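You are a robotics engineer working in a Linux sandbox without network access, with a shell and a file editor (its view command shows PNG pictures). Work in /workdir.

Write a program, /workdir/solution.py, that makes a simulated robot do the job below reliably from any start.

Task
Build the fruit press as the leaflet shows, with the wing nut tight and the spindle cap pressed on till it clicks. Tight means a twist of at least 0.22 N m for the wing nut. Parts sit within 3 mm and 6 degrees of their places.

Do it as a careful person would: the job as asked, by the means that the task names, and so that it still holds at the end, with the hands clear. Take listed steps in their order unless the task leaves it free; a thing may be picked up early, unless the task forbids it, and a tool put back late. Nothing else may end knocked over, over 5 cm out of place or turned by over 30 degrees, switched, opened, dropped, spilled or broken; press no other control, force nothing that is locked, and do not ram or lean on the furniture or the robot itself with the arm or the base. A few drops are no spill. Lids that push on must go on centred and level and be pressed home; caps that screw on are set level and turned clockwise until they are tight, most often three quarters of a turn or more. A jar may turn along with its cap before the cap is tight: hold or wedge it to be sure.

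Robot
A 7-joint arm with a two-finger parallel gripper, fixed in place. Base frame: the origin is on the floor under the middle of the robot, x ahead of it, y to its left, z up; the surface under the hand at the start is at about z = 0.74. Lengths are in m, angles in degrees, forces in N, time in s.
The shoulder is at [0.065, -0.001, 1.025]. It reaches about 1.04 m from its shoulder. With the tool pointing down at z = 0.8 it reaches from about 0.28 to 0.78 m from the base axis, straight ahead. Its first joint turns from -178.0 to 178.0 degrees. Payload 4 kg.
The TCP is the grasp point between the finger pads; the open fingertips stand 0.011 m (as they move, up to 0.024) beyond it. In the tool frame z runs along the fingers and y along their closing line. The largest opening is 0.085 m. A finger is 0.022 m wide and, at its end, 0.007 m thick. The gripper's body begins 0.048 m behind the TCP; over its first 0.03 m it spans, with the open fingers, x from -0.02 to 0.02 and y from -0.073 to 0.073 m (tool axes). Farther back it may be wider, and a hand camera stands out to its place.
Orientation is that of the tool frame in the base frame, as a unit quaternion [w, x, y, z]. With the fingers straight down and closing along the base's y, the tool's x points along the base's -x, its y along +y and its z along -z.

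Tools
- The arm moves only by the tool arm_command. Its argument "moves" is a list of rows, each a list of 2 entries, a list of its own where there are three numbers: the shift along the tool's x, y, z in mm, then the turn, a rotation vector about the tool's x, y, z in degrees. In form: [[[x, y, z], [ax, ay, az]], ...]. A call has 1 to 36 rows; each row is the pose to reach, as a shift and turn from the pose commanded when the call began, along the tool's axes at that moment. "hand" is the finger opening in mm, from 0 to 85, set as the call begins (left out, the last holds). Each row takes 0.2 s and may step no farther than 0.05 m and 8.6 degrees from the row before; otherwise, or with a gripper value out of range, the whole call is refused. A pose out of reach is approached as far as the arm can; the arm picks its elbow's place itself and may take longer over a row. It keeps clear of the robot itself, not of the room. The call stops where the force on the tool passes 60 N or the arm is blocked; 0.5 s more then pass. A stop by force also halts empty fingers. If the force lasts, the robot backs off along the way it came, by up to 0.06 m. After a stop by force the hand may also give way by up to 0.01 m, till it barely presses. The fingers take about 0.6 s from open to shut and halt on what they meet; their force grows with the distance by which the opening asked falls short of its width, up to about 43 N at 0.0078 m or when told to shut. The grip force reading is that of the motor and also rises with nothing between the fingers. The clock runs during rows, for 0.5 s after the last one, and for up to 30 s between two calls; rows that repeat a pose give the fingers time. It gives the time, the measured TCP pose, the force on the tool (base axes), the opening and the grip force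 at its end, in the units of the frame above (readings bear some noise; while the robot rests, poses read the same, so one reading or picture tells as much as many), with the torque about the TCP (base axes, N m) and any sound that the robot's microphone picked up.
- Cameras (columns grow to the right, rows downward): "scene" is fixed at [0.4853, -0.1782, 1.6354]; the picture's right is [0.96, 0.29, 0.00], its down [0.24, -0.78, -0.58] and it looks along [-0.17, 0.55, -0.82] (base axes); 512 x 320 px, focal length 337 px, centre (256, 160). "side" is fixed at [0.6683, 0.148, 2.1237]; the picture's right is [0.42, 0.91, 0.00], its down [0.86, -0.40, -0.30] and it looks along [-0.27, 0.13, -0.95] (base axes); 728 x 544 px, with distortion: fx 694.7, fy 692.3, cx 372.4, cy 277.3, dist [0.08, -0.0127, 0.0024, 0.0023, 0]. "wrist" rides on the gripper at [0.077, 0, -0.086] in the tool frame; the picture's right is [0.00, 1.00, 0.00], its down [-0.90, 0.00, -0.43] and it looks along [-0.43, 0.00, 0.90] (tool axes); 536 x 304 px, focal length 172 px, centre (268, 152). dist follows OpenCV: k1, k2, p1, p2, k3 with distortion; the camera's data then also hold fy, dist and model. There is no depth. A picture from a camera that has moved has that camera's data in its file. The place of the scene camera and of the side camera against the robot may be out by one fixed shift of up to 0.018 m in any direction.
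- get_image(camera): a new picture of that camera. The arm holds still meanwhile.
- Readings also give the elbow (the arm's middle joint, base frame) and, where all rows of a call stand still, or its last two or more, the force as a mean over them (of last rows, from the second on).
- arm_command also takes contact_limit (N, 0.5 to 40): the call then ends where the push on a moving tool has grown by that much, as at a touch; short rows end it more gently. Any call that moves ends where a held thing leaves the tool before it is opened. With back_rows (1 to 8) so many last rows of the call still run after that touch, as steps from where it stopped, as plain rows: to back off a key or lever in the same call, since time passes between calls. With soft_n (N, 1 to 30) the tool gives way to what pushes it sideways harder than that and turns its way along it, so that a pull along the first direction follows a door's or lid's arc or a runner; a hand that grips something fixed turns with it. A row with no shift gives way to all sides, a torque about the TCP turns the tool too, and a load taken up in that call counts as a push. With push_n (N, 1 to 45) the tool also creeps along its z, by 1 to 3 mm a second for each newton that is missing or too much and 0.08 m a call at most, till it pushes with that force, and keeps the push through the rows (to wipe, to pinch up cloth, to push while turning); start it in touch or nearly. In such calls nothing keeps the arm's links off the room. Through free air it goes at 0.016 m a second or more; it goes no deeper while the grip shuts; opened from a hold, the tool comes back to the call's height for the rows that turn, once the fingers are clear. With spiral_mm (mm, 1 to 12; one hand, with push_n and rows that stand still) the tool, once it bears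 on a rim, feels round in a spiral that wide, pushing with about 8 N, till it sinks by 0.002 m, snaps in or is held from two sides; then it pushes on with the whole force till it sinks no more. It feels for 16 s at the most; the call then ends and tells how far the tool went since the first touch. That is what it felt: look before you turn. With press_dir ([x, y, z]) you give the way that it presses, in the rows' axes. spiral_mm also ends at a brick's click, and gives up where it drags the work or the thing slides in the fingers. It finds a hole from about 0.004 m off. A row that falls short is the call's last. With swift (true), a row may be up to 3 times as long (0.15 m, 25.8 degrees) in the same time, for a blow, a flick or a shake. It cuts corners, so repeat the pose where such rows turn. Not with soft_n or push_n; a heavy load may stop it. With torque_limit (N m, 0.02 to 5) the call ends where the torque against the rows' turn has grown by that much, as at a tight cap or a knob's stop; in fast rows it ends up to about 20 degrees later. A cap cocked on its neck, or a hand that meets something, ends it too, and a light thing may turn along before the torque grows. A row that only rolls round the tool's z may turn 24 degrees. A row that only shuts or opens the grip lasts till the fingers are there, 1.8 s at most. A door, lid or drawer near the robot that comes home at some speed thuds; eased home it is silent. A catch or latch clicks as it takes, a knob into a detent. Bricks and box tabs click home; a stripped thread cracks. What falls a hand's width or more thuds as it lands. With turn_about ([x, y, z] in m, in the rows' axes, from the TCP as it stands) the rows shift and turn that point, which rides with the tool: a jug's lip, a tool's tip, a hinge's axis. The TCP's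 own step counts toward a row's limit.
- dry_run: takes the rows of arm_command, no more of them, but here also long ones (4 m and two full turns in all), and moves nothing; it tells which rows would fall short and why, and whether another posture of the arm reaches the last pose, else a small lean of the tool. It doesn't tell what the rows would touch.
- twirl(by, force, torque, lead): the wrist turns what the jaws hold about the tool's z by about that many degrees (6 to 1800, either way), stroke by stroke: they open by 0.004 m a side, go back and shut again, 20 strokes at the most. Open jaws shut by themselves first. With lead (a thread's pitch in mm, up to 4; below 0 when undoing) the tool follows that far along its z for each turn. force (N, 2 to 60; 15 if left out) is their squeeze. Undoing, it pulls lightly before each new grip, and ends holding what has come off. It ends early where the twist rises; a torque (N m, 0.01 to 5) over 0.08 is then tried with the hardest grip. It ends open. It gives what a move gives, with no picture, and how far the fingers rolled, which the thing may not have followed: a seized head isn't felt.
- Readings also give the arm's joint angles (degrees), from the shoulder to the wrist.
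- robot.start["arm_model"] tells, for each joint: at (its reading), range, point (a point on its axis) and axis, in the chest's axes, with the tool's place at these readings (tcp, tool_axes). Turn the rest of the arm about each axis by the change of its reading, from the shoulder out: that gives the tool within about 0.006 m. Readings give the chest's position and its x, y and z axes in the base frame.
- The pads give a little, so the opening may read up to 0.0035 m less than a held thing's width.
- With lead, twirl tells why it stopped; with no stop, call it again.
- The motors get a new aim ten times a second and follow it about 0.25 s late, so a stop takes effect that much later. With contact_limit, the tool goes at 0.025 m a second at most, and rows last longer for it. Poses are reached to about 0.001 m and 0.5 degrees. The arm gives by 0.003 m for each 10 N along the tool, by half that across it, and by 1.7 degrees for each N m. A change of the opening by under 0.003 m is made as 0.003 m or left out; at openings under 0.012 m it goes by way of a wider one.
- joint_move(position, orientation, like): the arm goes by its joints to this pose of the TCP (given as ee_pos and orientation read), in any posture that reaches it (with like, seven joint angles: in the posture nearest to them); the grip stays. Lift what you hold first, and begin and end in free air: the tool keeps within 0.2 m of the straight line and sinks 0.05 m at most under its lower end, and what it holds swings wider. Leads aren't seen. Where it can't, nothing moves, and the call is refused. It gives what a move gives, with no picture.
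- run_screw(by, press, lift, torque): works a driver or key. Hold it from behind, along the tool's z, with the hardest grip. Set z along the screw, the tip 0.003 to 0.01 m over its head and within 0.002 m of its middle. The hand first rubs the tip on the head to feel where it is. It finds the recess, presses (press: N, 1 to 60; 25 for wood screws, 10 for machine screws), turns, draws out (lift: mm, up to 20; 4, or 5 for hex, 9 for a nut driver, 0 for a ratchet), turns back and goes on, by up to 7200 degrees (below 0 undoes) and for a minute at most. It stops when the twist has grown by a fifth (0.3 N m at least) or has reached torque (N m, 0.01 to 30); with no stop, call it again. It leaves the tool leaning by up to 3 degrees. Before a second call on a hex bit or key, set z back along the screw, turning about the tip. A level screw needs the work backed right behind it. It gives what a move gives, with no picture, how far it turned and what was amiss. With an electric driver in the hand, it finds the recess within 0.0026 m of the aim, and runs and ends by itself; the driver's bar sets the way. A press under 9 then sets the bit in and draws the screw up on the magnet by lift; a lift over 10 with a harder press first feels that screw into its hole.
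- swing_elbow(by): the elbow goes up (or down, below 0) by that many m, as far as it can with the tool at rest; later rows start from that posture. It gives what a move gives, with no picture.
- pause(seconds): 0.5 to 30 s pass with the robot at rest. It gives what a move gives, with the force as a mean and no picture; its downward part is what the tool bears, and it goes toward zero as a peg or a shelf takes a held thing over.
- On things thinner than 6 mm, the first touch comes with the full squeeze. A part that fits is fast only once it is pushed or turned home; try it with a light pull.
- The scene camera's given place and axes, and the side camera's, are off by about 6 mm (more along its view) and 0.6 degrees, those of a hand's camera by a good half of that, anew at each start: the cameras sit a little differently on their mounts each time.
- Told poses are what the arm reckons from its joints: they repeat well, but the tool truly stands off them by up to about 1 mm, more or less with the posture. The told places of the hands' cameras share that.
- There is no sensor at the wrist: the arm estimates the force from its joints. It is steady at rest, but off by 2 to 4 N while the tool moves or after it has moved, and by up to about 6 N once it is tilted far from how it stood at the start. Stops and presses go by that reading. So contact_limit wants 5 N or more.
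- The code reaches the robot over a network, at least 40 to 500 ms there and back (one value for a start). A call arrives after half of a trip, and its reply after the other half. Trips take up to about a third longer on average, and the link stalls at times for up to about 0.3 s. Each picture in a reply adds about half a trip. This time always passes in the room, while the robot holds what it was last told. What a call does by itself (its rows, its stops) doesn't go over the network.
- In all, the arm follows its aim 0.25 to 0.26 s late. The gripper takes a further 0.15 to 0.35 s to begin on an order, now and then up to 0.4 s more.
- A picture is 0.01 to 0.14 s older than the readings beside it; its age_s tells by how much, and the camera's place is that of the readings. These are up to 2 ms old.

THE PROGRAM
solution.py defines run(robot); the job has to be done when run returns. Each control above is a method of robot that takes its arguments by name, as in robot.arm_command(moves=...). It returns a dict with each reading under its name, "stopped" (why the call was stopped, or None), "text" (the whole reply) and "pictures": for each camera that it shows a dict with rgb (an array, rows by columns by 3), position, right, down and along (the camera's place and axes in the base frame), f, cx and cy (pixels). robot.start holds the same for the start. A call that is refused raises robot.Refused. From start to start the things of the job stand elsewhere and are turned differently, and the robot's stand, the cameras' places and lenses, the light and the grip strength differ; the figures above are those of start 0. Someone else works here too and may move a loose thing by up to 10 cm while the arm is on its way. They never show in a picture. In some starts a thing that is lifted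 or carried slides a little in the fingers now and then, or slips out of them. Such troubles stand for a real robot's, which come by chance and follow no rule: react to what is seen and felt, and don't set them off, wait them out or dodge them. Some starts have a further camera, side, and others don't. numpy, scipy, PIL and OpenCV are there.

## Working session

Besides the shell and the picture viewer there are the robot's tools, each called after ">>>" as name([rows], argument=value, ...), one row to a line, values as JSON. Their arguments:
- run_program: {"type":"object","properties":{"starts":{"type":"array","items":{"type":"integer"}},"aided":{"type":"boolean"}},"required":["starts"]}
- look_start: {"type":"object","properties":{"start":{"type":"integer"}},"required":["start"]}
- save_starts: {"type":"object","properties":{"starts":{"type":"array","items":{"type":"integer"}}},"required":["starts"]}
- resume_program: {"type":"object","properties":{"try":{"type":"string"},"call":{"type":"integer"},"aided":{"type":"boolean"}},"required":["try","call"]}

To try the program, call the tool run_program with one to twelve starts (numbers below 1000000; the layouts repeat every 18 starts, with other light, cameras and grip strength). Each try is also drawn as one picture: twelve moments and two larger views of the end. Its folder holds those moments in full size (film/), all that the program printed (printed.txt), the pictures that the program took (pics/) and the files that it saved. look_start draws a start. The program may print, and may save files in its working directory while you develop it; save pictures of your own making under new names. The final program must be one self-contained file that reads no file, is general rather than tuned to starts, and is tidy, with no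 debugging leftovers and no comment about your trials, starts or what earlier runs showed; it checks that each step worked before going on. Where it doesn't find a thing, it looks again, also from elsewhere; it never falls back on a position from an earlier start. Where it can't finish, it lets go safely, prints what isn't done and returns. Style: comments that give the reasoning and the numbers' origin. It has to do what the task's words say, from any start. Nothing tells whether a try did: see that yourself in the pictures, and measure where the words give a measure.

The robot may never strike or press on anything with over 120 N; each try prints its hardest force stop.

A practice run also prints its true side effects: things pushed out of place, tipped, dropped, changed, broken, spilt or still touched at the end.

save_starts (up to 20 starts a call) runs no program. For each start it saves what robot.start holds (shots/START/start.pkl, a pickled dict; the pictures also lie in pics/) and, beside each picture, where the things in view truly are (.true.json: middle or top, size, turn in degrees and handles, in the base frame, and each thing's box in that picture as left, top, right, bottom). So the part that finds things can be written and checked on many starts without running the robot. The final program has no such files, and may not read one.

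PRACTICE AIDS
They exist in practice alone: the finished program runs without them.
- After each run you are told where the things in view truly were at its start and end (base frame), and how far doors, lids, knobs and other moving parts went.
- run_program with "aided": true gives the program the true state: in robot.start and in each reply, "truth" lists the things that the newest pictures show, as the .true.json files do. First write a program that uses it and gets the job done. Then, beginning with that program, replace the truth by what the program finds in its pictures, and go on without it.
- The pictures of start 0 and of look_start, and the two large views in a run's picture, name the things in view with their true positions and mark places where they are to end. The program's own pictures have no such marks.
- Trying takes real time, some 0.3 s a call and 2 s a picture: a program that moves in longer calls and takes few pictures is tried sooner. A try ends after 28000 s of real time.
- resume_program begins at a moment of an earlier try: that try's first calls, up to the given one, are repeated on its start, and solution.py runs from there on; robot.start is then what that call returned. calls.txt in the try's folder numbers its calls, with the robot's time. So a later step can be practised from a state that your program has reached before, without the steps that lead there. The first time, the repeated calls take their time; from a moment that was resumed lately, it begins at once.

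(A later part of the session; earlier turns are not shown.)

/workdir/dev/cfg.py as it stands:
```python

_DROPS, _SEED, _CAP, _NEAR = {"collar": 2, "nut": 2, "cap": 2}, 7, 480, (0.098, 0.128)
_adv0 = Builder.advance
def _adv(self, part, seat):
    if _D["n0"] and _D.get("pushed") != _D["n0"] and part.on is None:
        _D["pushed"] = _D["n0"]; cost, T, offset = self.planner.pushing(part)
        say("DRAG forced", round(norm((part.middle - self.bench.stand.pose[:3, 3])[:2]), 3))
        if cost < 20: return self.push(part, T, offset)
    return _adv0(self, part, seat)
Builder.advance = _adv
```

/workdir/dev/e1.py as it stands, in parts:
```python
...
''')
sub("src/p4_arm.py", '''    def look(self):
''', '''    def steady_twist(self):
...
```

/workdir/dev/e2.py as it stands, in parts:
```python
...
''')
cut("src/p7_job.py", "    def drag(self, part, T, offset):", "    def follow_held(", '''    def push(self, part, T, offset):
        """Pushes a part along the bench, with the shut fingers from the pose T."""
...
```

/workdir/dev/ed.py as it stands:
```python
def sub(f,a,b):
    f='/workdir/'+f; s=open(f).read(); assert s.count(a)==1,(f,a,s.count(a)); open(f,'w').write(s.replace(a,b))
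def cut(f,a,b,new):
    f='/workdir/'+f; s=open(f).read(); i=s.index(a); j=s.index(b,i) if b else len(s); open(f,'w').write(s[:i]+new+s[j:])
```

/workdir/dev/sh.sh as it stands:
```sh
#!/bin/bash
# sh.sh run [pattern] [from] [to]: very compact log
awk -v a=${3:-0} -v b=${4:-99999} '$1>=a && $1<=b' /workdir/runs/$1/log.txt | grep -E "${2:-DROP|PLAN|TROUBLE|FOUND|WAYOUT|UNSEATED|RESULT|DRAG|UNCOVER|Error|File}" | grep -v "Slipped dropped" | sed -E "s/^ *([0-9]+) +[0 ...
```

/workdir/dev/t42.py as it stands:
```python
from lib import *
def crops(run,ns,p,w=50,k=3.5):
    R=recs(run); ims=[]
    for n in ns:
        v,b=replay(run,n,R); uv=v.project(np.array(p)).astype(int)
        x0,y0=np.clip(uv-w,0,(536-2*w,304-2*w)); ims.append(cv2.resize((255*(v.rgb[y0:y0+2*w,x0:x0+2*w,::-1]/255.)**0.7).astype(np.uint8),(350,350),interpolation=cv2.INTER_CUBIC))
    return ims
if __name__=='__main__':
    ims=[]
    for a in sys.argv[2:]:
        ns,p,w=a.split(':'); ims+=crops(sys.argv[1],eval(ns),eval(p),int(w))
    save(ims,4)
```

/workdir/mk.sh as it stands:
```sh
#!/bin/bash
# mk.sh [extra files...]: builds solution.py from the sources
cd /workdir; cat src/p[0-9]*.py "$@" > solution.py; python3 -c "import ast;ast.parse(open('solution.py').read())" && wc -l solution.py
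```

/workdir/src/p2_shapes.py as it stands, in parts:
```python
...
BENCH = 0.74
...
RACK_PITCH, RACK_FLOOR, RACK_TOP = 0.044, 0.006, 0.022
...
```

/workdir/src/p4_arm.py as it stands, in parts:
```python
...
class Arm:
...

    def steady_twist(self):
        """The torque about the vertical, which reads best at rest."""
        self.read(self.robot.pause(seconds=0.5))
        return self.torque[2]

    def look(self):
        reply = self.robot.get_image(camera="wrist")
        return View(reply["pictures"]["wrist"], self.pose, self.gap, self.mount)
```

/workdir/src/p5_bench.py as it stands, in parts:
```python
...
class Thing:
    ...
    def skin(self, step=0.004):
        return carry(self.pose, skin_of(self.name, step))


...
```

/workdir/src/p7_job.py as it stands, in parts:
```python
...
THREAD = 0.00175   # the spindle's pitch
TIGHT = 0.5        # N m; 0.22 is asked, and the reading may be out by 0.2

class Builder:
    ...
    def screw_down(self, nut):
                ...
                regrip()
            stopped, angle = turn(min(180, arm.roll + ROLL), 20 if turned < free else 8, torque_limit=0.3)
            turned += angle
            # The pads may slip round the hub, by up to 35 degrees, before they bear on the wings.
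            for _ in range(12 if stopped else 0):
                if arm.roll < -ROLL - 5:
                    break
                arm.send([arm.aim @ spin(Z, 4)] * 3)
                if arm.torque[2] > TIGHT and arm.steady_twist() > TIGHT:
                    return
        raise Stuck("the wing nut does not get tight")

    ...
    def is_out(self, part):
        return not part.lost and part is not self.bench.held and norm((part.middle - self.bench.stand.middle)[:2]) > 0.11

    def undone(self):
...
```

>>> resume_program(try="026_start102", call=218)

```text
start 102: the program ran to its end; ended at 1711 s after 438 calls; force stops 0; side effects: fp nut was dropped, not set down; fp collar was dropped, not set down; picture: runs/034_start102/film.png
truly, at the start (base frame, m): press stand middle [0.326, 0.555, 0.847], turned 27.0 degrees; drain disc middle [0.146, 0.433, 0.752], turned -54.0 degrees; pressing plate middle [0.593, 0.205, 0.782], turned 137.0 degrees; basket hoop middle [0.056, 0.746, 0.748], turned -64.0 degrees; pressing block middle [0.58, 0.45, 0.75], turned -6.0 degrees; thrust collar middle [-0.002, 0.48, 0.745], turned -25.0 degrees; oak stave middle [0.201, 0.682, 0.793], turned -45.0 degrees; oak stave middle [0.49, 0.336, 0.793], turned -58.0 degrees; oak stave middle [0.108, 0.589, 0.793], turned -45.0 degrees; oak stave middle [0.378, 0.267, 0.793], turned -58.0 degrees; oak stave middle [0.528, 0.359, 0.793], turned -58.0 degrees; oak stave middle [0.139, 0.62, 0.793], turned -45.0 degrees; oak stave middle [0.415, 0.29, 0.793], turned -58.0 degrees; oak stave middle [0.046, 0.527, 0.793], turned -45.0 degrees; oak stave middle [0.17, 0.651, 0.793], turned -45.0 degrees; oak stave middle [0.453, 0.313, 0.793], turned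 -58.0 degrees
truly, at the end (base frame, m): press stand middle [0.326, 0.555, 0.847], turned 26.0 degrees; pressing plate middle [0.32, 0.567, 0.848], turned 163.0 degrees; basket hoop middle [0.321, 0.567, 0.872], turned -83.0 degrees; pressing block middle [0.319, 0.567, 0.901], turned 26.0 degrees; thrust collar middle [0.32, 0.567, 0.916], turned -9.0 degrees; oak stave middle [0.352, 0.615, 0.829], turned -34.0 degrees; oak stave middle [0.378, 0.563, 0.829], turned -93.0 degrees; oak stave middle [0.272, 0.599, 0.829], turned -123.0 degrees; oak stave middle [0.317, 0.509, 0.829], turned -3.0 degrees; oak stave middle [0.373, 0.593, 0.829], turned -63.0 degrees; oak stave middle [0.294, 0.619, 0.829], turned 27.0 degrees; oak stave middle [0.347, 0.515, 0.829], turned -154.0 degrees; oak stave middle [0.268, 0.541, 0.829], turned -63.0 degrees; oak stave middle [0.324, 0.625, 0.829], turned -4.0 degrees; oak stave middle [0.369, 0.535, 0.829], turned -124.0 degrees; oak stave middle [0.262, 0.57, 0.829], turned -93.0 degrees
collar+ collar+ nut+ nut+ cap+ cap+
t 1710
```

```bash
cd /workdir; dev/sh.sh 034_start102; n=$(grep -n "SEATED nut" runs/034_start102/log.txt | head -1 | cut -d: -f1); sed -n "$((n-12)),$((n))p" runs/034_start102/log.txt | grep send | sed -E "s/^ *([0-9]+) +[0-9.]+/\1/; s/ d0\.[0-9]+ j6.* j7 [-0-9]+\/([-0-9]+) j3 -?[0-9]+/ j7 \1/; s/\[[-0-9., ]+, ([0-9.]+)\] err.* F/z \1 F/" | cut -c1-120
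```

```text
0 PLAN collar cost 1.5/1.1 pitch 0 w 32 slant 0 [-.001 .479 .745] -> stand [.321 .566 .911] tilt 0 .8s
7 DROP collar [.206 .534 .978] row 24 34
24 collar FOUND [.2067 .5342 .745 ] 0 (- -)
24 DRAGPLAN collar 2.6 (30 ([.2008 .5697 .7693]) ([-.0156 -.0886 . ])) 1.3s
24 DRAG forced .119
24 DRAG collar
44 collar FOUND [.2079 .4604 .745 ] 0 (- -)
44 PLAN collar cost 1.5/1.1 pitch 0 w 32 slant 0 [.208 .46 .745] -> stand [.321 .567 .911] tilt 0 1.6s
49 RESULT ok collar 44
51 DROP collar [.237 .488 .978] row 15 26
68 collar FOUND [.2374 .4883 .745 ] 0 (- -)
68 DRAGPLAN collar 6.1 (30 ([.244 .4529 .7693]) ([-.045 .0779 . ])) 2.2s
68 DRAG forced .114
68 DRAG collar
89 collar FOUND [.2183 .5526 .745 ] 0 (- -)
89 PLAN collar cost 14.3/12.2 pitch 10 w 32 slant 10 [.218 .553 .745] -> bench [.148 .457 .74 ] tilt 0 13.5s
89 DRAGPLAN collar 5.8 (30 ([.2055 .5894 .7693]) ([-.0156 -.0886 . ])) 1.2s
89 DRAG collar
109 collar FOUND [.2247 .5146 .745 ] 0 (- -)
109 PLAN collar cost 4.1/3.9 pitch 20 w 32 slant 20 [.225 .515 .745] -> stand [.321 .567 .911] tilt 0 1.0s
114 RESULT ok collar 65
121 PLAN nut cost 1.1/1.0 pitch 0 w 24 slant 0 [.266 .381 .753] -> stand [.321 .567 .931] tilt 0 .1s
128 DROP nut [.288 .456 .986] row 17 26
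145 nut FOUND [.2886 .4552 .7534] 0 (- -)
145 DRAGPLAN nut 8.9 (30 ([.3385 .4457 .7693]) ([-.0846 -.0308 . ])) 3.1s
145 DRAG forced .116
145 DRAG nut
165 nut FOUND [.2575 .4538 .7534] 0 (- -)
165 PLAN nut cost 3.0/1.5 pitch 10 w 7 slant 10 [.258 .454 .753] -> bench [.172 .448 .74 ] tilt 0 5.2s
177 PLAN nut cost 1.1/1.0 pitch 0 w 24 slant 0 [.172 .448 .753] -> stand [.321 .566 .931] tilt 0 .1s
183 RESULT ok nut 57
185 DROP nut [.233 .496 .986] row 17 26
202 nut FOUND [.1021 .5017 .7534] 0 (- -)
202 DRAGPLAN nut 4.9 (0 ([.0637 .4695 .767 ]) ([.0689 .0579 . ])) 1.2s
202 DRAG forced .228
202 DRAG nut
223 nut FOUND [.1648 .5547 .7534] 0 (- -)
223 PLAN nut cost 7.3/7.0 pitch 0 w 24 slant 0 [.165 .555 .753] -> stand [.321 .567 .931] tilt 0 .1s
229 RESULT ok nut 46
322 PLAN cap cost 1.6/1.5 pitch 10 w 21 slant 10 [.249 .288 .75 ] -> stand [.321 .567 .946] tilt 0 .8s
329 DROP cap [.294 .46 .983] row 23 34
346 cap FOUND [.2941 .4603 .75 ] 0 (- -)
346 DRAGPLAN cap 7.3 (30 ([.3298 .4456 .7693]) ([-.0846 -.0308 . ])) 2.9s
346 DRAG forced .11
346 DRAG cap
366 cap FOUND [.285 .4629 .75 ] 0 (- -)
366 PLAN cap cost 6.4/4.8 pitch 10 w 21 slant 10 [.285 .463 .75 ] -> bench [.251 .386 .74 ] tilt 0 10.3s
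376 PLAN cap cost 1.0/1.0 pitch 0 w 21 slant 0 [.251 .386 .75 ] -> stand [.321 .567 .946] tilt 0 1.1s
382 RESULT ok cap 55
384 DROP cap [.279 .458 .983] row 17 26
401 cap FOUND [.2792 .4584 .75 ] 0 (- -)
401 DRAGPLAN cap 4.4 (30 ([.3124 .4503 .7693]) ([-.0846 -.0308 . ])) 2.8s
401 DRAG forced .116
401 DRAG cap
421 cap FOUND [.2273 .4535 .75 ] 0 (- -)
421 PLAN cap cost 1.4/1.0 pitch 0 w 21 slant 0 [.227 .453 .75 ] -> stand [.321 .567 .946] tilt 0 1.5s
427 RESULT ok cap 45
308    send 23 None {'torque_limit': 0.3} z 0.9494 F [0.2, 1.9, -0.4] Tz 0.12 gap 0.0245 j7 56 ['stopped in row 2: the t
309    send 3 None  z 0.9494 F [-1.0, 1.2, 0.0] Tz 0.46 gap 0.0248 j7 52 
310    send 3 None  z 0.9494 F [0.2, -0.4, -1.3] Tz 0.34 gap 0.0252 j7 48 
311    send 3 None  z 0.9493 F [-0.5, 2.9, -1.8] Tz 0.58 gap 0.0256 j7 45 
313    send 3 None  z 0.9492 F [0.1, 1.9, -1.6] Tz 0.75 gap 0.0256 j7 41 
315    send 3 None  z 0.9492 F [-0.2, 3.1, -1.4] Tz 1.01 gap 0.0256 j7 38 
317    send 3 None  z 0.9491 F [-1.1, 0.1, -0.7] Tz 1.25 gap 0.0259 j7 34 
319    send 1 0.0379  z 0.9491 F [-0.9, 1.2, -1.3] Tz 0.0 gap 0.0382 j7 32 
320    send 4 None  z 0.994 F [0.4, 0.7, -2.3] Tz -0.19 gap 0.0382 j7 35 
321    send 4 0.085  z 0.9956 F [-0.3, 1.9, -2.3] Tz -0.12 gap 0.0853 j7 35 
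```

```bash
cd /workdir; cat > solution.py <<'E'
import numpy as np
def run(robot):
    print([robot.pause(seconds=0.5)["ft_torque"][2] for k in range(3)])
    for k in range(9):
        r = robot.arm_command(moves=[[[0, 0, 0], [0, 0, 4]]] * 3)
        a = r["ft_torque"][2]; h = [l for l in r["text"].splitlines() if l.startswith("heard")]
        b = [robot.pause(seconds=0.5) for _ in range(3)]
        yaw = lambda r: round(np.degrees(2 * np.arctan2(r["orientation"][2], r["orientation"][1])), 1)
        print(k, r["finger_gap"], a, [x["ft_torque"][2] for x in b], yaw(r), yaw(b[-1]), h)
    r = robot.arm_command(moves=[[[0, 0, 0], [0, 0, 0]]], hand=70)
    print("open", r["ft_torque"][2], [robot.pause(seconds=0.5)["ft_torque"][2] for _ in range(4)])
E
```

```text
(no output)
```

>>> resume_program(try="029_start120", call=295)

```text
start 120: the program ran to its end; ended at 667 s after 44 calls; force stops 0; side effects: none; picture: runs/035_start120/film.png
truly, at the start (base frame, m): press stand middle [0.326, 0.555, 0.847], turned 27.0 degrees; drain disc middle [0.146, 0.433, 0.752], turned -54.0 degrees; pressing plate middle [0.593, 0.205, 0.782], turned 137.0 degrees; basket hoop middle [0.056, 0.746, 0.748], turned -64.0 degrees; pressing block middle [0.58, 0.45, 0.75], turned -6.0 degrees; thrust collar middle [-0.002, 0.48, 0.745], turned -25.0 degrees; oak stave middle [0.202, 0.682, 0.793], turned -45.0 degrees; oak stave middle [0.49, 0.336, 0.793], turned -58.0 degrees; oak stave middle [0.108, 0.589, 0.793], turned -45.0 degrees; oak stave middle [0.378, 0.267, 0.793], turned -58.0 degrees; oak stave middle [0.528, 0.359, 0.793], turned -58.0 degrees; oak stave middle [0.139, 0.62, 0.793], turned -45.0 degrees; oak stave middle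 [0.416, 0.29, 0.793], turned -58.0 degrees; oak stave middle [0.046, 0.527, 0.793], turned -45.0 degrees; oak stave middle [0.17, 0.651, 0.793], turned -45.0 degrees; oak stave middle [0.453, 0.313, 0.793], turned -58.0 degrees
truly, at the end (base frame, m): press stand middle [0.326, 0.555, 0.847], turned 26.0 degrees; drain disc middle [0.321, 0.568, 0.794], turned -74.0 degrees; pressing plate middle [0.32, 0.567, 0.848], turned 163.0 degrees; basket hoop middle [0.322, 0.567, 0.872], turned -53.0 degrees; pressing block middle [0.32, 0.567, 0.901], turned 26.0 degrees; thrust collar middle [0.32, 0.567, 0.916], turned -60.0 degrees; oak stave middle [0.353, 0.616, 0.829], turned -34.0 degrees; oak stave middle [0.379, 0.563, 0.829], turned -93.0 degrees; oak stave middle [0.272, 0.599, 0.829], turned -123.0 degrees; oak stave middle [0.317, 0.509, 0.829], turned -4.0 degrees; oak stave middle [0.373, 0.593, 0.829], turned -64.0 degrees; oak stave middle [0.295, 0.619, 0.829], turned 26.0 degrees; oak stave middle [0.347, 0.515, 0.829], turned -154.0 degrees; oak stave middle [0.269, 0.541, 0.829], turned -64.0 degrees; oak stave middle [0.324, 0.625, 0.829], turned -4.0 degrees; oak stave middle [0.369, 0.535, 0.829], turned -124.0 degrees
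[-0.01, -0.01, -0.03]
0 0.0239 0.36 [0.27, 0.08, 0.1] 116.6 116.1 []
1 0.0239 0.34 [0.27, 0.13, 0.07] 112.8 112.4 []
2 0.0244 0.48 [0.42, 0.18, 0.15] 108.7 108.2 []
3 0.0244 0.33 [0.4, 0.21, 0.17] 105.2 104.8 []
4 0.0248 0.53 [0.27, 0.35, 0.26] 100.9 100.6 []
5 0.0253 0.37 [0.27, 0.27, 0.21] 97.0 96.6 []
6 0.0255 0.56 [0.34, 0.23, 0.32] 93.1 92.6 []
7 0.0255 0.69 [0.49, 0.53, 0.57] 89.4 88.9 []
8 0.0255 1.0 [0.77, 0.62, 0.74] 85.7 85.2 []
open 0.07 [0.08, 0.07, 0.07, 0.07]
```

>>> resume_program(try="029_start118", call=350)

```text
start 118: the program ran to its end; ended at 748 s after 44 calls; force stops 0; side effects: none; picture: runs/036_start118/film.png
truly, at the start (base frame, m): press stand middle [0.424, 0.436, 0.847], turned -50.0 degrees; drain disc middle [0.2, 0.372, 0.752], turned -39.0 degrees; pressing plate middle [0.654, 0.054, 0.782], turned -43.0 degrees; basket hoop middle [0.067, 0.655, 0.748], turned -88.0 degrees; pressing block middle [0.731, 0.301, 0.75], turned 9.0 degrees; thrust collar middle [0.374, 0.144, 0.745], turned 33.0 degrees; oak stave middle [0.33, 0.66, 0.793], turned -46.0 degrees; oak stave middle [0.538, 0.318, 0.793], turned -43.0 degrees; oak stave middle [0.235, 0.568, 0.793], turned -46.0 degrees; oak stave middle [0.448, 0.222, 0.793], turned -43.0 degrees; oak stave middle [0.569, 0.35, 0.793], turned -43.0 degrees; oak stave middle [0.266, 0.599, 0.793], turned -46.0 degrees; oak stave middle [0.478, 0.254, 0.793], turned -43.0 degrees; oak stave middle [0.171, 0.507, 0.793], turned -46.0 degrees; oak stave middle [0.298, 0.629, 0.793], turned -46.0 degrees; oak stave middle [0.508, 0.286, 0.793], turned -43.0 degrees
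truly, at the end (base frame, m): press stand middle [0.424, 0.436, 0.847], turned -50.0 degrees; drain disc middle [0.433, 0.444, 0.794], turned -14.0 degrees; pressing plate middle [0.434, 0.444, 0.848], turned 20.0 degrees; basket hoop middle [0.434, 0.443, 0.872], turned -139.0 degrees; pressing block middle [0.434, 0.444, 0.901], turned -50.0 degrees; thrust collar middle [0.435, 0.444, 0.916], turned 63.0 degrees; oak stave middle [0.424, 0.502, 0.829], turned -171.0 degrees; oak stave middle [0.488, 0.424, 0.829], turned -110.0 degrees; oak stave middle [0.397, 0.489, 0.829], turned 40.0 degrees; oak stave middle [0.414, 0.39, 0.829], turned -20.0 degrees; oak stave middle [0.491, 0.454, 0.829], turned -81.0 degrees; oak stave middle [0.478, 0.481, 0.829], turned -50.0 degrees; oak stave middle [0.444, 0.387, 0.829], turned 10.0 degrees; oak stave middle [0.376, 0.435, 0.829], turned -80.0 degrees; oak stave middle [0.454, 0.499, 0.829], turned -19.0 degrees; oak stave middle [0.471, 0.4, 0.829], turned -141.0 degrees
[0.05, 0.08, -0.05]
0 0.0241 0.43 [0.26, 0.18, 0.3] 116.8 116.7 []
1 0.0241 0.37 [0.27, 0.25, 0.05] 113.0 112.6 []
2 0.0245 0.49 [0.33, 0.18, 0.31] 109.2 108.8 []
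3 0.0248 0.5 [0.4, 0.39, 0.27] 105.1 104.8 []
4 0.0252 0.36 [0.33, 0.29, 0.25] 101.1 100.9 []
5 0.0255 0.34 [0.28, 0.24, 0.23] 97.0 96.6 []
6 0.0255 0.61 [0.35, 0.36, 0.38] 93.5 93.1 []
7 0.0255 0.7 [0.55, 0.6, 0.43] 89.7 89.2 []
8 0.0258 0.86 [0.73, 0.7, 0.62] 85.9 85.4 []
open 0.02 [0.03, 0.03, 0.03, 0.03]
```

```bash
cd /workdir/dev; cat > e5.py <<'E'
from ed import *
sub("src/p7_job.py", '''TIGHT = 0.5        # N m; 0.22 is asked, and the reading may be out by 0.2''', '''TIGHT = 0.65       # N m; 0.22 is asked, but just after a turn the reading is up to 0.3 too high''')
sub("src/p7_job.py", "if arm.torque[2] > TIGHT and arm.steady_twist() > TIGHT:", "if arm.torque[2] > TIGHT:")
cut("src/p4_arm.py", "    def steady_twist(self):", "    def look(self):", "")
E
python3 e5.py; cd ..; echo '
_DROPS, _SEED, _CAP, _NEAR = {"collar": 2, "nut": 2, "cap": 2}, 11, 560, (0.025, 0.06)' > dev/cfg.py; ./mk.sh dev/hook.py dev/states.py dev/cfg.py dev/resume.py
```

```text
2183 solution.py
```

>>> resume_program(try="026_start107", call=211)

```text
start 107: the program ran to its end; ended at 2051 s after 561 calls; force stops 0; side effects: none; picture: runs/037_start107/film.png
truly, at the start (base frame, m): press stand middle [0.375, 0.585, 0.847], turned -135.0 degrees; drain disc middle [0.258, 0.453, 0.752], turned -52.0 degrees; pressing plate middle [0.552, 0.153, 0.782], turned 63.0 degrees; basket hoop middle [0.06, 0.75, 0.748], turned 73.0 degrees; pressing block middle [0.56, 0.493, 0.75], turned 169.0 degrees; thrust collar middle [0.363, 0.392, 0.745], turned 173.0 degrees; oak stave middle [0.328, 0.769, 0.793], turned -42.0 degrees; oak stave middle [0.504, 0.377, 0.793], turned -35.0 degrees; oak stave middle [0.24, 0.671, 0.793], turned -42.0 degrees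; oak stave middle [0.428, 0.269, 0.793], turned -35.0 degrees; oak stave middle [0.529, 0.413, 0.793], turned -35.0 degrees; oak stave middle [0.269, 0.704, 0.793], turned -42.0 degrees; oak stave middle [0.453, 0.305, 0.793], turned -35.0 degrees; oak stave middle [0.18, 0.606, 0.793], turned -42.0 degrees; oak stave middle [0.299, 0.736, 0.793], turned -42.0 degrees; oak stave middle [0.479, 0.341, 0.793], turned -35.0 degrees
truly, at the end (base frame, m): press stand middle [0.375, 0.585, 0.847], turned -135.0 degrees; drain disc middle [0.385, 0.576, 0.794], turned -48.0 degrees; pressing plate middle [0.385, 0.575, 0.848], turned 7.0 degrees; basket hoop middle [0.383, 0.574, 0.872], turned 39.0 degrees; pressing block middle [0.385, 0.576, 0.901], turned -137.0 degrees; thrust collar middle [0.364, 0.547, 0.827], turned -83.0 degrees; oak stave middle [0.343, 0.535, 0.829], turned -46.0 degrees; oak stave middle [0.426, 0.617, 0.83], turned -46.0 degrees; oak stave middle [0.4, 0.631, 0.83], turned -16.0 degrees; oak stave middle [0.399, 0.52, 0.829], turned 15.0 degrees; oak stave middle [0.44, 0.591, 0.829], turned -75.0 degrees; oak stave middle [0.344, 0.618, 0.829], turned -136.0 degrees; oak stave middle [0.425, 0.534, 0.829], turned -136.0 degrees; oak stave middle [0.329, 0.562, 0.829], turned -75.0 degrees; oak stave middle [0.328, 0.592, 0.829], turned -105.0 degrees; oak stave middle [0.441, 0.561, 0.829], turned -105.0 degrees
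collar+ collar- nut+
t 2051
```

```bash
cd /workdir; dev/sh.sh 037_start107
```

```text
0 PLAN collar cost 1.5/1.1 pitch 0 w 32 slant 0 [.363 .392 .745] -> stand [.384 .575 .911] tilt 0 1.2s
6 TROUBLE Slipped a part has slipped
24 collar FOUND [.3618 .392 .745 ] 0 (- -)
24 PLAN collar cost 1.7/1.1 pitch 0 w 32 slant 0 [.362 .392 .745] -> stand [.384 .575 .911] tilt 0 1.3s
29 RESULT ok collar 24
31 DROP collar [.38 .548 .978] row 21 26
48 collar FOUND [.4077 .5596 .8258] 14 (- -)
48 PLAN collar none
48 TROUBLE Buried the hand cannot get at the collar
48 UNCOVER collar
48 PLAN block cost 4.9/2.1 pitch 0 w 32 slant 0 [.384 .576 .901] -> bench [.294 .405 .74 ] tilt 0 .4s
58 PLAN collar none
58 TROUBLE Buried the hand cannot get at the collar
58 UNCOVER collar
58 PLAN plate cost 6.6/3.4 pitch 30 w 24 slant 30 [.384 .575 .849] -> bench [.22 .493 .74 ] tilt 0 .7s
87 collar FOUND [.2332 .4683 .7609] 0 (- -)
87 PLAN plate cost 2.8/1.9 pitch 38 w 24 slant 38 [.219 .495 .782] -> stand [.384 .575 .806] tilt 0 1.1s
99 PLAN block cost 2.3/.9 pitch 0 w 32 slant 0 [.294 .406 .75 ] -> stand [.384 .575 .891] tilt 0 .2s
111 PLAN collar cost .5/.0 pitch 0 w 32 slant 0 [.233 .468 .761] -> stand [.384 .575 .911] tilt 0 1.3s
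113 TROUBLE Missed the collar is not where it should be
130 collar FOUND [.3951 .5472 .8267] 0 (- -)
130 PLAN collar none
130 TROUBLE Buried the hand cannot get at the collar
130 UNCOVER collar
130 PLAN block cost 4.9/2.1 pitch 0 w 32 slant 0 [.385 .575 .901] -> bench [.294 .405 .74 ] tilt 0 .4s
140 PLAN collar none
140 TROUBLE Buried the hand cannot get at the collar
140 UNCOVER collar
140 PLAN plate cost 6.6/3.4 pitch 30 w 24 slant 30 [.384 .575 .849] -> bench [.22 .493 .74 ] tilt 0 .7s
167 collar FOUND [.2187 .4614 .7609] 0 (- -)
167 PLAN plate cost 2.8/1.9 pitch 38 w 24 slant 38 [.22 .495 .782] -> stand [.384 .575 .806] tilt 0 1.0s
179 PLAN block cost 2.3/.9 pitch 0 w 32 slant 0 [.295 .405 .75 ] -> stand [.384 .575 .891] tilt 0 .2s
191 PLAN collar cost .4/.0 pitch 0 w 32 slant 0 [.219 .461 .761] -> stand [.384 .575 .911] tilt 0 1.1s
193 TROUBLE Missed the collar is not where it should be
210 collar FOUND [.38 .5437 .8267] 0 (- -)
210 PLAN collar none
210 TROUBLE Buried the hand cannot get at the collar
210 UNCOVER collar
210 PLAN block cost 4.9/2.1 pitch 0 w 32 slant 0 [.384 .575 .901] -> bench [.294 .405 .74 ] tilt 0 .4s
220 PLAN collar none
220 TROUBLE Buried the hand cannot get at the collar
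220 UNCOVER collar
220 PLAN plate cost 6.7/3.5 pitch 30 w 24 slant 30 [.385 .575 .849] -> bench [.22 .493 .74 ] tilt 0 .7s
225 TROUBLE Slipped a part has slipped
243 plate FOUND [.3849 .5764 .8478] 0 ('stand' -)
243 PLAN plate cost 6.9/3.7 pitch 30 w 24 slant 30 [.385 .576 .848] -> bench [.22 .493 .74 ] tilt 0 .8s
270 collar FOUND [.2336 .4669 .7612] 0 (- -)
270 PLAN plate cost 2.8/1.9 pitch 38 w 24 slant 38 [.22 .494 .782] -> stand [.384 .574 .806] tilt 0 1.0s
282 PLAN block cost 2.3/.9 pitch 0 w 32 slant 0 [.295 .405 .75 ] -> stand [.384 .575 .891] tilt 0 .2s
294 PLAN collar cost .4/.0 pitch 0 w 32 slant 0 [.234 .467 .761] -> stand [.384 .575 .911] tilt 0 1.2s
296 TROUBLE Missed the collar is not where it should be
313 collar FOUND [.3958 .5477 .8268] 0 (- -)
313 PLAN collar none
313 TROUBLE Buried the hand cannot get at the collar
313 UNCOVER collar
313 PLAN block cost 5.0/2.2 pitch 0 w 32 slant 0 [.385 .575 .901] -> bench [.294 .405 .74 ] tilt 0 .3s
323 PLAN collar none
323 TROUBLE Buried the hand cannot get at the collar
323 UNCOVER collar
323 PLAN plate cost 6.7/3.5 pitch 30 w 24 slant 30 [.385 .575 .849] -> bench [.22 .493 .74 ] tilt 0 .7s
352 collar FOUND [.2174 .4609 .7612] 0 (- -)
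352 PLAN plate cost 2.8/1.9 pitch 38 w 24 slant 38 [.219 .494 .782] -> stand [.384 .575 .806] tilt 0 1.0s
364 PLAN block cost 2.4/.9 pitch 0 w 32 slant 0 [.295 .405 .75 ] -> stand [.384 .575 .891] tilt 0 .2s
376 PLAN collar cost .4/.0 pitch 0 w 32 slant 0 [.217 .461 .761] -> stand [.384 .575 .911] tilt 0 1.1s
378 TROUBLE Missed the collar is not where it should be
395 collar FOUND [.3801 .5432 .8312] 23 (- -)
395 PLAN collar none
395 TROUBLE Buried the hand cannot get at the collar
395 UNCOVER collar
395 PLAN block cost 5.0/2.2 pitch 0 w 32 slant 0 [.385 .575 .9 ] -> bench [.294 .405 .74 ] tilt 0 .3s
405 PLAN collar none
405 TROUBLE Buried the hand cannot get at the collar
405 UNCOVER collar
405 PLAN plate cost 6.7/3.6 pitch 30 w 24 slant 30 [.385 .575 .849] -> bench [.22 .493 .74 ] tilt 0 .7s
432 collar FOUND [.2018 .4626 .7614] 0 (- -)
432 PLAN plate cost 2.8/1.9 pitch 38 w 24 slant 38 [.22 .494 .782] -> stand [.385 .575 .806] tilt 0 1.0s
444 PLAN block cost 2.4/.9 pitch 0 w 32 slant 0 [.295 .405 .75 ] -> stand [.384 .575 .891] tilt 0 .2s
456 TROUBLE Stuck the collar does not get into its place
456 RESULT FAILED collar 427 the collar does not get into its place
458 PLAN nut cost 2.0/2.0 pitch 0 w 24 slant 0 [.294 .274 .753] -> stand [.384 .575 .931] tilt 0 .1s
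465 DROP nut [.369 .531 .987] row 27 33
482 nut FOUND [.3701 .3263 .7513] 139 (- -)
482 PLAN nut cost 15.8/2.2 pitch -130 w 58 slant 9 [.37 .326 .751] -> bench [.325 .381 .752] tilt 90 2.4s
492 PLAN nut cost 4.9/3.5 pitch 40 w 58 slant 50 [.335 .372 .752] -> bench [.335 .372 .74 ] tilt 0 4.3s
498 TROUBLE Slipped a part has slipped
516 nut FOUND [.3287 .3682 .7532] 90 (- -)
516 PLAN nut cost 9.7/4.8 pitch -60 w 58 slant 34 [.329 .368 .753] -> bench [.335 .372 .74 ] tilt 20 .8s
527 PLAN nut cost 1.2/1.0 pitch 0 w 24 slant 0 [.335 .372 .753] -> stand [.384 .576 .931] tilt 0 .1s
532 RESULT ok nut 69
534 DROP nut [.374 .537 .987] row 21 26
551 nut FOUND [.2839 .4866 .7512] 143 (- -)
551 PLAN nut cost 24.5/11.7 pitch 90 w 58 slant 53 [.284 .487 .751] -> bench [.325 .38 .752] tilt 90 2.2s
551 DRAGPLAN nut 2.0 (30 ([.2637 .5318 .7693]) ([ .0156 -.0886 . ])) 1.5s
551 DRAG nut
561 RESULT CAPPED
```

```bash
cd /workdir/dev; cat > e6.py <<'E'
from ed import *
sub("src/p7_job.py", '''        return not part.lost and part is not self.bench.held and norm((part.middle - self.bench.stand.middle)[:2]) > 0.11
''', '''        """Whether a part stands in a rack or lies on the bench itself."""
        return not part.lost and part is not self.bench.held and part.skin()[:, 2].min() < BENCH + RACK_FLOOR + 0.003
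''')
E
python3 e6.py; cd ..; echo '
_DROPS, _SEED, _CAP, _NEAR = {"collar": 2, "nut": 0, "cap": 2}, 11, 480, (0.025, 0.05)' > dev/cfg.py; ./mk.sh dev/hook.py dev/states.py dev/cfg.py dev/resume.py
```

```text
2184 solution.py
```

>>> resume_program(try="026_start107", call=211)

```text
start 107: the program ran to its end; ended at 1649 s after 477 calls; force stops 0; side effects: none; picture: runs/038_start107/film.png
truly, at the start (base frame, m): press stand middle [0.375, 0.585, 0.847], turned -135.0 degrees; drain disc middle [0.258, 0.453, 0.752], turned -52.0 degrees; pressing plate middle [0.552, 0.153, 0.782], turned 63.0 degrees; basket hoop middle [0.06, 0.75, 0.748], turned 73.0 degrees; pressing block middle [0.56, 0.493, 0.75], turned 169.0 degrees; thrust collar middle [0.363, 0.392, 0.745], turned 173.0 degrees; oak stave middle [0.328, 0.769, 0.793], turned -42.0 degrees; oak stave middle [0.504, 0.377, 0.793], turned -35.0 degrees; oak stave middle [0.24, 0.671, 0.793], turned -42.0 degrees; oak stave middle [0.428, 0.269, 0.793], turned -35.0 degrees; oak stave middle [0.529, 0.413, 0.793], turned -35.0 degrees; oak stave middle [0.269, 0.704, 0.793], turned -42.0 degrees; oak stave middle [0.453, 0.305, 0.793], turned -35.0 degrees; oak stave middle [0.18, 0.606, 0.793], turned -42.0 degrees; oak stave middle [0.299, 0.736, 0.793], turned -42.0 degrees; oak stave middle [0.479, 0.341, 0.793], turned -35.0 degrees
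truly, at the end (base frame, m): press stand middle [0.375, 0.585, 0.847], turned -136.0 degrees; pressing plate middle [0.385, 0.576, 0.848], turned 36.0 degrees; basket hoop middle [0.383, 0.575, 0.872], turned 39.0 degrees; pressing block middle [0.385, 0.576, 0.901], turned -136.0 degrees; thrust collar middle [0.385, 0.576, 0.916], turned -173.0 degrees; oak stave middle [0.343, 0.535, 0.829], turned -46.0 degrees; oak stave middle [0.426, 0.617, 0.829], turned -46.0 degrees; oak stave middle [0.4, 0.632, 0.829], turned -16.0 degrees; oak stave middle [0.398, 0.519, 0.829], turned 14.0 degrees; oak stave middle [0.441, 0.59, 0.829], turned -76.0 degrees; oak stave middle [0.345, 0.617, 0.829], turned -136.0 degrees; oak stave middle [0.425, 0.534, 0.829], turned -136.0 degrees; oak stave middle [0.328, 0.562, 0.829], turned -76.0 degrees; oak stave middle [0.328, 0.592, 0.829], turned -106.0 degrees; oak stave middle [0.441, 0.56, 0.829], turned -106.0 degrees; oak stave middle [0.37, 0.632, 0.829], turned 14.0 degrees
collar+ collar+ cap-
t 1649
```

```bash
cd /workdir; dev/sh.sh 038_start107; dev/sh.sh 038_start107 guess 325 | cut -c1-120
```

```text
0 PLAN collar cost 1.5/1.1 pitch 0 w 32 slant 0 [.363 .392 .745] -> stand [.384 .575 .911] tilt 0 1.1s
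7 DROP collar [.379 .529 .978] row 20 26
80 TROUBLE Buried the collar is nowhere to be seen
80 UNCOVER collar
80 UNSEATED block ([-1.2 -.9 -.1] [.0 -.0 -9.6])
80 PLAN block cost 5.1/2.3 pitch 0 w 32 slant 0 [.384 .577 .901] -> bench [.294 .405 .74 ] tilt 0 .5s
171 TROUBLE Buried the collar is nowhere to be seen
171 UNCOVER collar
171 PLAN plate cost 6.6/3.4 pitch 30 w 24 slant 30 [.384 .576 .849] -> bench [.22 .493 .74 ] tilt 0 .7s
198 collar FOUND [.3989 .3286 .745 ] 0 (- -)
198 PLAN plate cost 2.8/1.9 pitch 38 w 24 slant 38 [.22 .494 .782] -> stand [.384 .576 .806] tilt 0 1.2s
210 PLAN block cost 2.3/.9 pitch 0 w 32 slant 0 [.296 .405 .75 ] -> stand [.384 .576 .891] tilt 0 .2s
222 PLAN collar cost 1.6/1.1 pitch 0 w 32 slant 0 [.399 .329 .745] -> stand [.383 .575 .911] tilt 0 .9s
227 RESULT ok collar 222
229 DROP collar [.385 .543 .978] row 24 29
246 collar FOUND [.4192 .5634 .826 ] 0 (- -)
246 PLAN collar none
246 TROUBLE Buried the hand cannot get at the collar
246 UNCOVER collar
246 PLAN block cost 5.0/2.2 pitch 0 w 32 slant 0 [.384 .577 .901] -> bench [.294 .405 .74 ] tilt 0 .4s
256 PLAN collar none
256 TROUBLE Buried the hand cannot get at the collar
256 UNCOVER collar
256 PLAN plate cost 6.7/3.5 pitch 30 w 24 slant 30 [.385 .576 .848] -> bench [.22 .493 .74 ] tilt 0 .7s
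283 collar FOUND [.2465 .466 .7613] 0 (- -)
283 PLAN collar cost 4.5/1.8 pitch 10 w 32 slant 10 [.247 .466 .761] -> bench [.396 .396 .74 ] tilt 0 41.3s
295 PLAN plate cost 2.8/1.9 pitch 38 w 24 slant 38 [.22 .494 .782] -> stand [.384 .576 .806] tilt 0 1.1s
307 PLAN block cost 2.4/.9 pitch 0 w 32 slant 0 [.294 .405 .75 ] -> stand [.384 .576 .891] tilt 0 .2s
313 TROUBLE Slipped a part has slipped
330 block FOUND [.2638 .4096 .75 ] 0 (- -)
330 PLAN block cost 2.4/.9 pitch 0 w 32 slant 0 [.264 .41 .75 ] -> stand [.384 .576 .891] tilt 0 .2s
342 PLAN collar cost 1.5/1.1 pitch 0 w 32 slant 0 [.395 .396 .745] -> stand [.384 .576 .911] tilt 0 1.3s
347 RESULT ok collar 120
354 PLAN nut cost 2.0/2.0 pitch 0 w 24 slant 0 [.294 .274 .753] -> stand [.384 .576 .931] tilt 0 .1s
451 PLAN cap cost 1.1/1.0 pitch 0 w 21 slant 0 [.606 .24 .75 ] -> stand [.384 .576 .947] tilt 0 .7s
458 DROP cap [.403 .531 .983] row 34 40
475 cap FOUND [.4119 .6021 .831 ] 90 (- -)
475 PLAN cap none
475 TROUBLE Buried the hand cannot get at the cap
475 UNCOVER cap
475 TROUBLE Stuck the cap is out of the hand's reach
475 RESULT FAILED cap 19 the cap is out of the hand's reach
330 guesses .09 [324 326 328 330] [.264 .41 .75 ] [(.81 [.264 .41 .75] 0 -)
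467 guesses .24 [461 463 465 467] [.403 .531 .74 ] [(.58 [.411 .605 .832] 90 -)
475 guesses .09 [469 471 473 475] [.411 .605 .832] [(.53 [.412 .602 .831] 90 -)
```

```bash
cd /workdir/dev; ./sh.sh 038_start107 guess 7 171 | cut -c1-120; python3 t42.py 038_start107 "(10,12,14,16):(0.384,0.576,0.83):75" "(101,103,105,107):(0.384,0.576,0.83):75"
```

```text
16 guesses .24 [10 12 14 16] [.379 .529 .74 ] [(.12 [.281 .681 .773] 78 -)
24 guesses .24 [18 20 22 24] [.374 .585 .74 ] [(.13 [.316 .737 .778] 92 -)
32 guesses .24 [26 28 30 32] [.564 .205 .74 ] [(.18 [.477 .365 .774] 65 -)
40 guesses .24 [34 36 38 40] [.424 .424 .74 ] [(.37 [.205 .588 .78] 60 -)
48 guesses .09 [42 44 46 48] [.205 .588 .78 ] [(.08 [.259 .682 .767] 0 -)
56 guesses .24 [50 52 54 56] [.205 .564 .74 ] [(.12 [-.053 .613 .756] 76 -)
64 guesses .24 [58 60 62 64] [. .6 .74] [(.1 [-.137 .666 .755] 98 -)
72 guesses .24 [66 68 70 72] [.6 . .74] [(.41 [.611 .235 .767] 90 -)
80 guesses .09 [74 76 78 80] [.611 .235 .767] [(.22 [.606 .241 .76] 145 -)
99 guesses .24 [93 95 97 99] [.379 .529 .74 ] [(.17 [.453 .288 .772] 134 -)
107 guesses .24 [101 103 105 107] [.374 .585 .74 ] [(.15 [.315 .736 .778] 88 -)
115 guesses .24 [109 111 113 115] [.564 .205 .74 ] [(.36 [.603 .24 .767] 118 -)
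123 guesses .09 [117 119 121 123] [.603 .24 .767] [(.28 [.604 .237 .757] 122 -)
131 guesses .24 [125 127 129 131] [.424 .424 .74 ] [(.37 [.203 .588 .778] 60 -)
139 guesses .09 [133 135 137 139] [.203 .588 .778] [(.1 [.262 .678 .769] 0 -)
147 guesses .24 [141 143 145 147] [.205 .564 .74 ] [(.15 [-.054 .616 .76] 69 -)
155 guesses .24 [149 151 153 155] [. .6 .74] [(.14 [-.137 .676 .745] 0 -)
163 guesses .24 [157 159 161 163] [.6 . .74] [(.43 [.607 .235 .766] 134 -)
171 guesses .09 [165 167 169 171] [.607 .235 .766] [(.2 [.602 .241 .757] 122 -)
```

View /workdir/v/a.png

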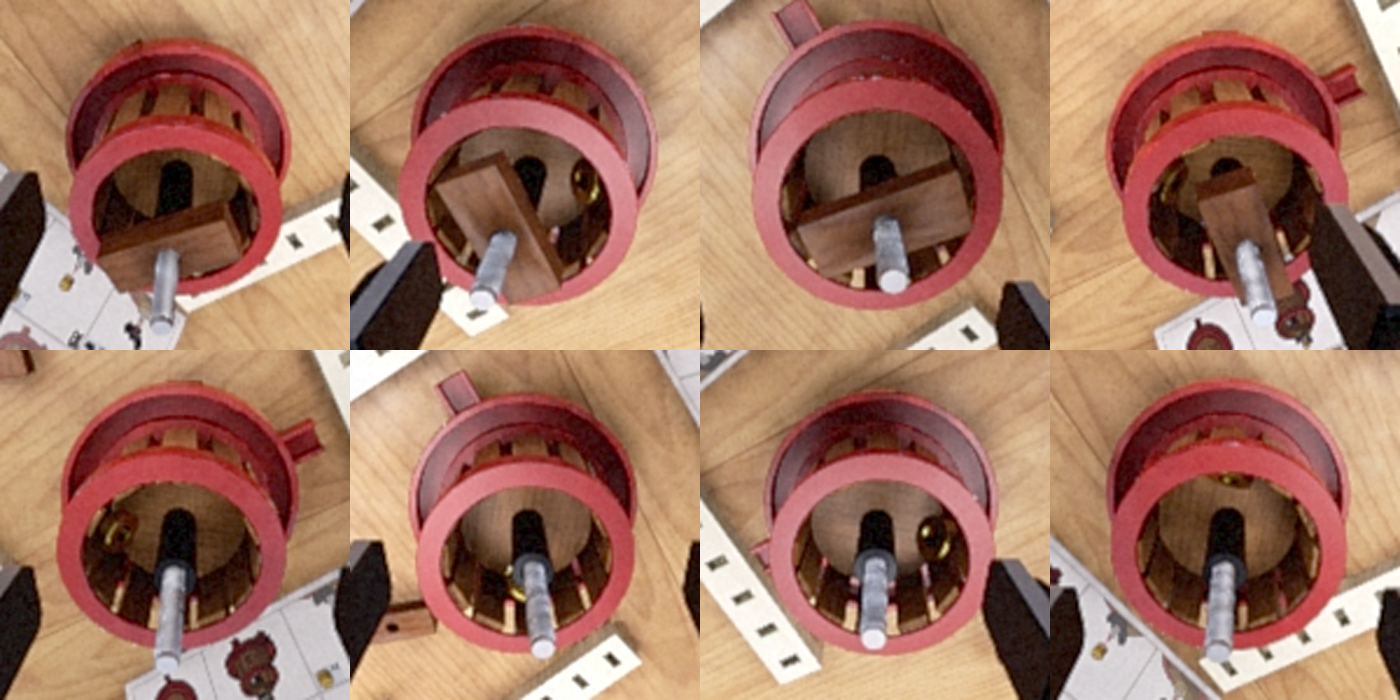

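```bash
cd /workdir; cp -r src dev/src_038; ./mk.sh dev/hook.py; cat > dev/tr.sh <<'E'
#!/bin/bash
# tr.sh NNN: troubles and final twist of a batch
cd /workdir; for d in runs/$1_start*; do s=$(basename $d); echo "== $s Tz $(grep -B8 'SEATED nut' $d/log.txt | grep 'send 3 None' | tail -1 | grep -o 'Tz [-0-9.]*') snap $(grep -c snap $d/log.txt)"; dev/sh.sh $s "TROUBLE|FOUND|WAYOUT|UNSEATED|DRAG|UNCOVER|Error|File|crack" | grep -v " send " | cut -c1-90; done
E
chmod +x dev/tr.sh
```

```text
2120 solution.py
```

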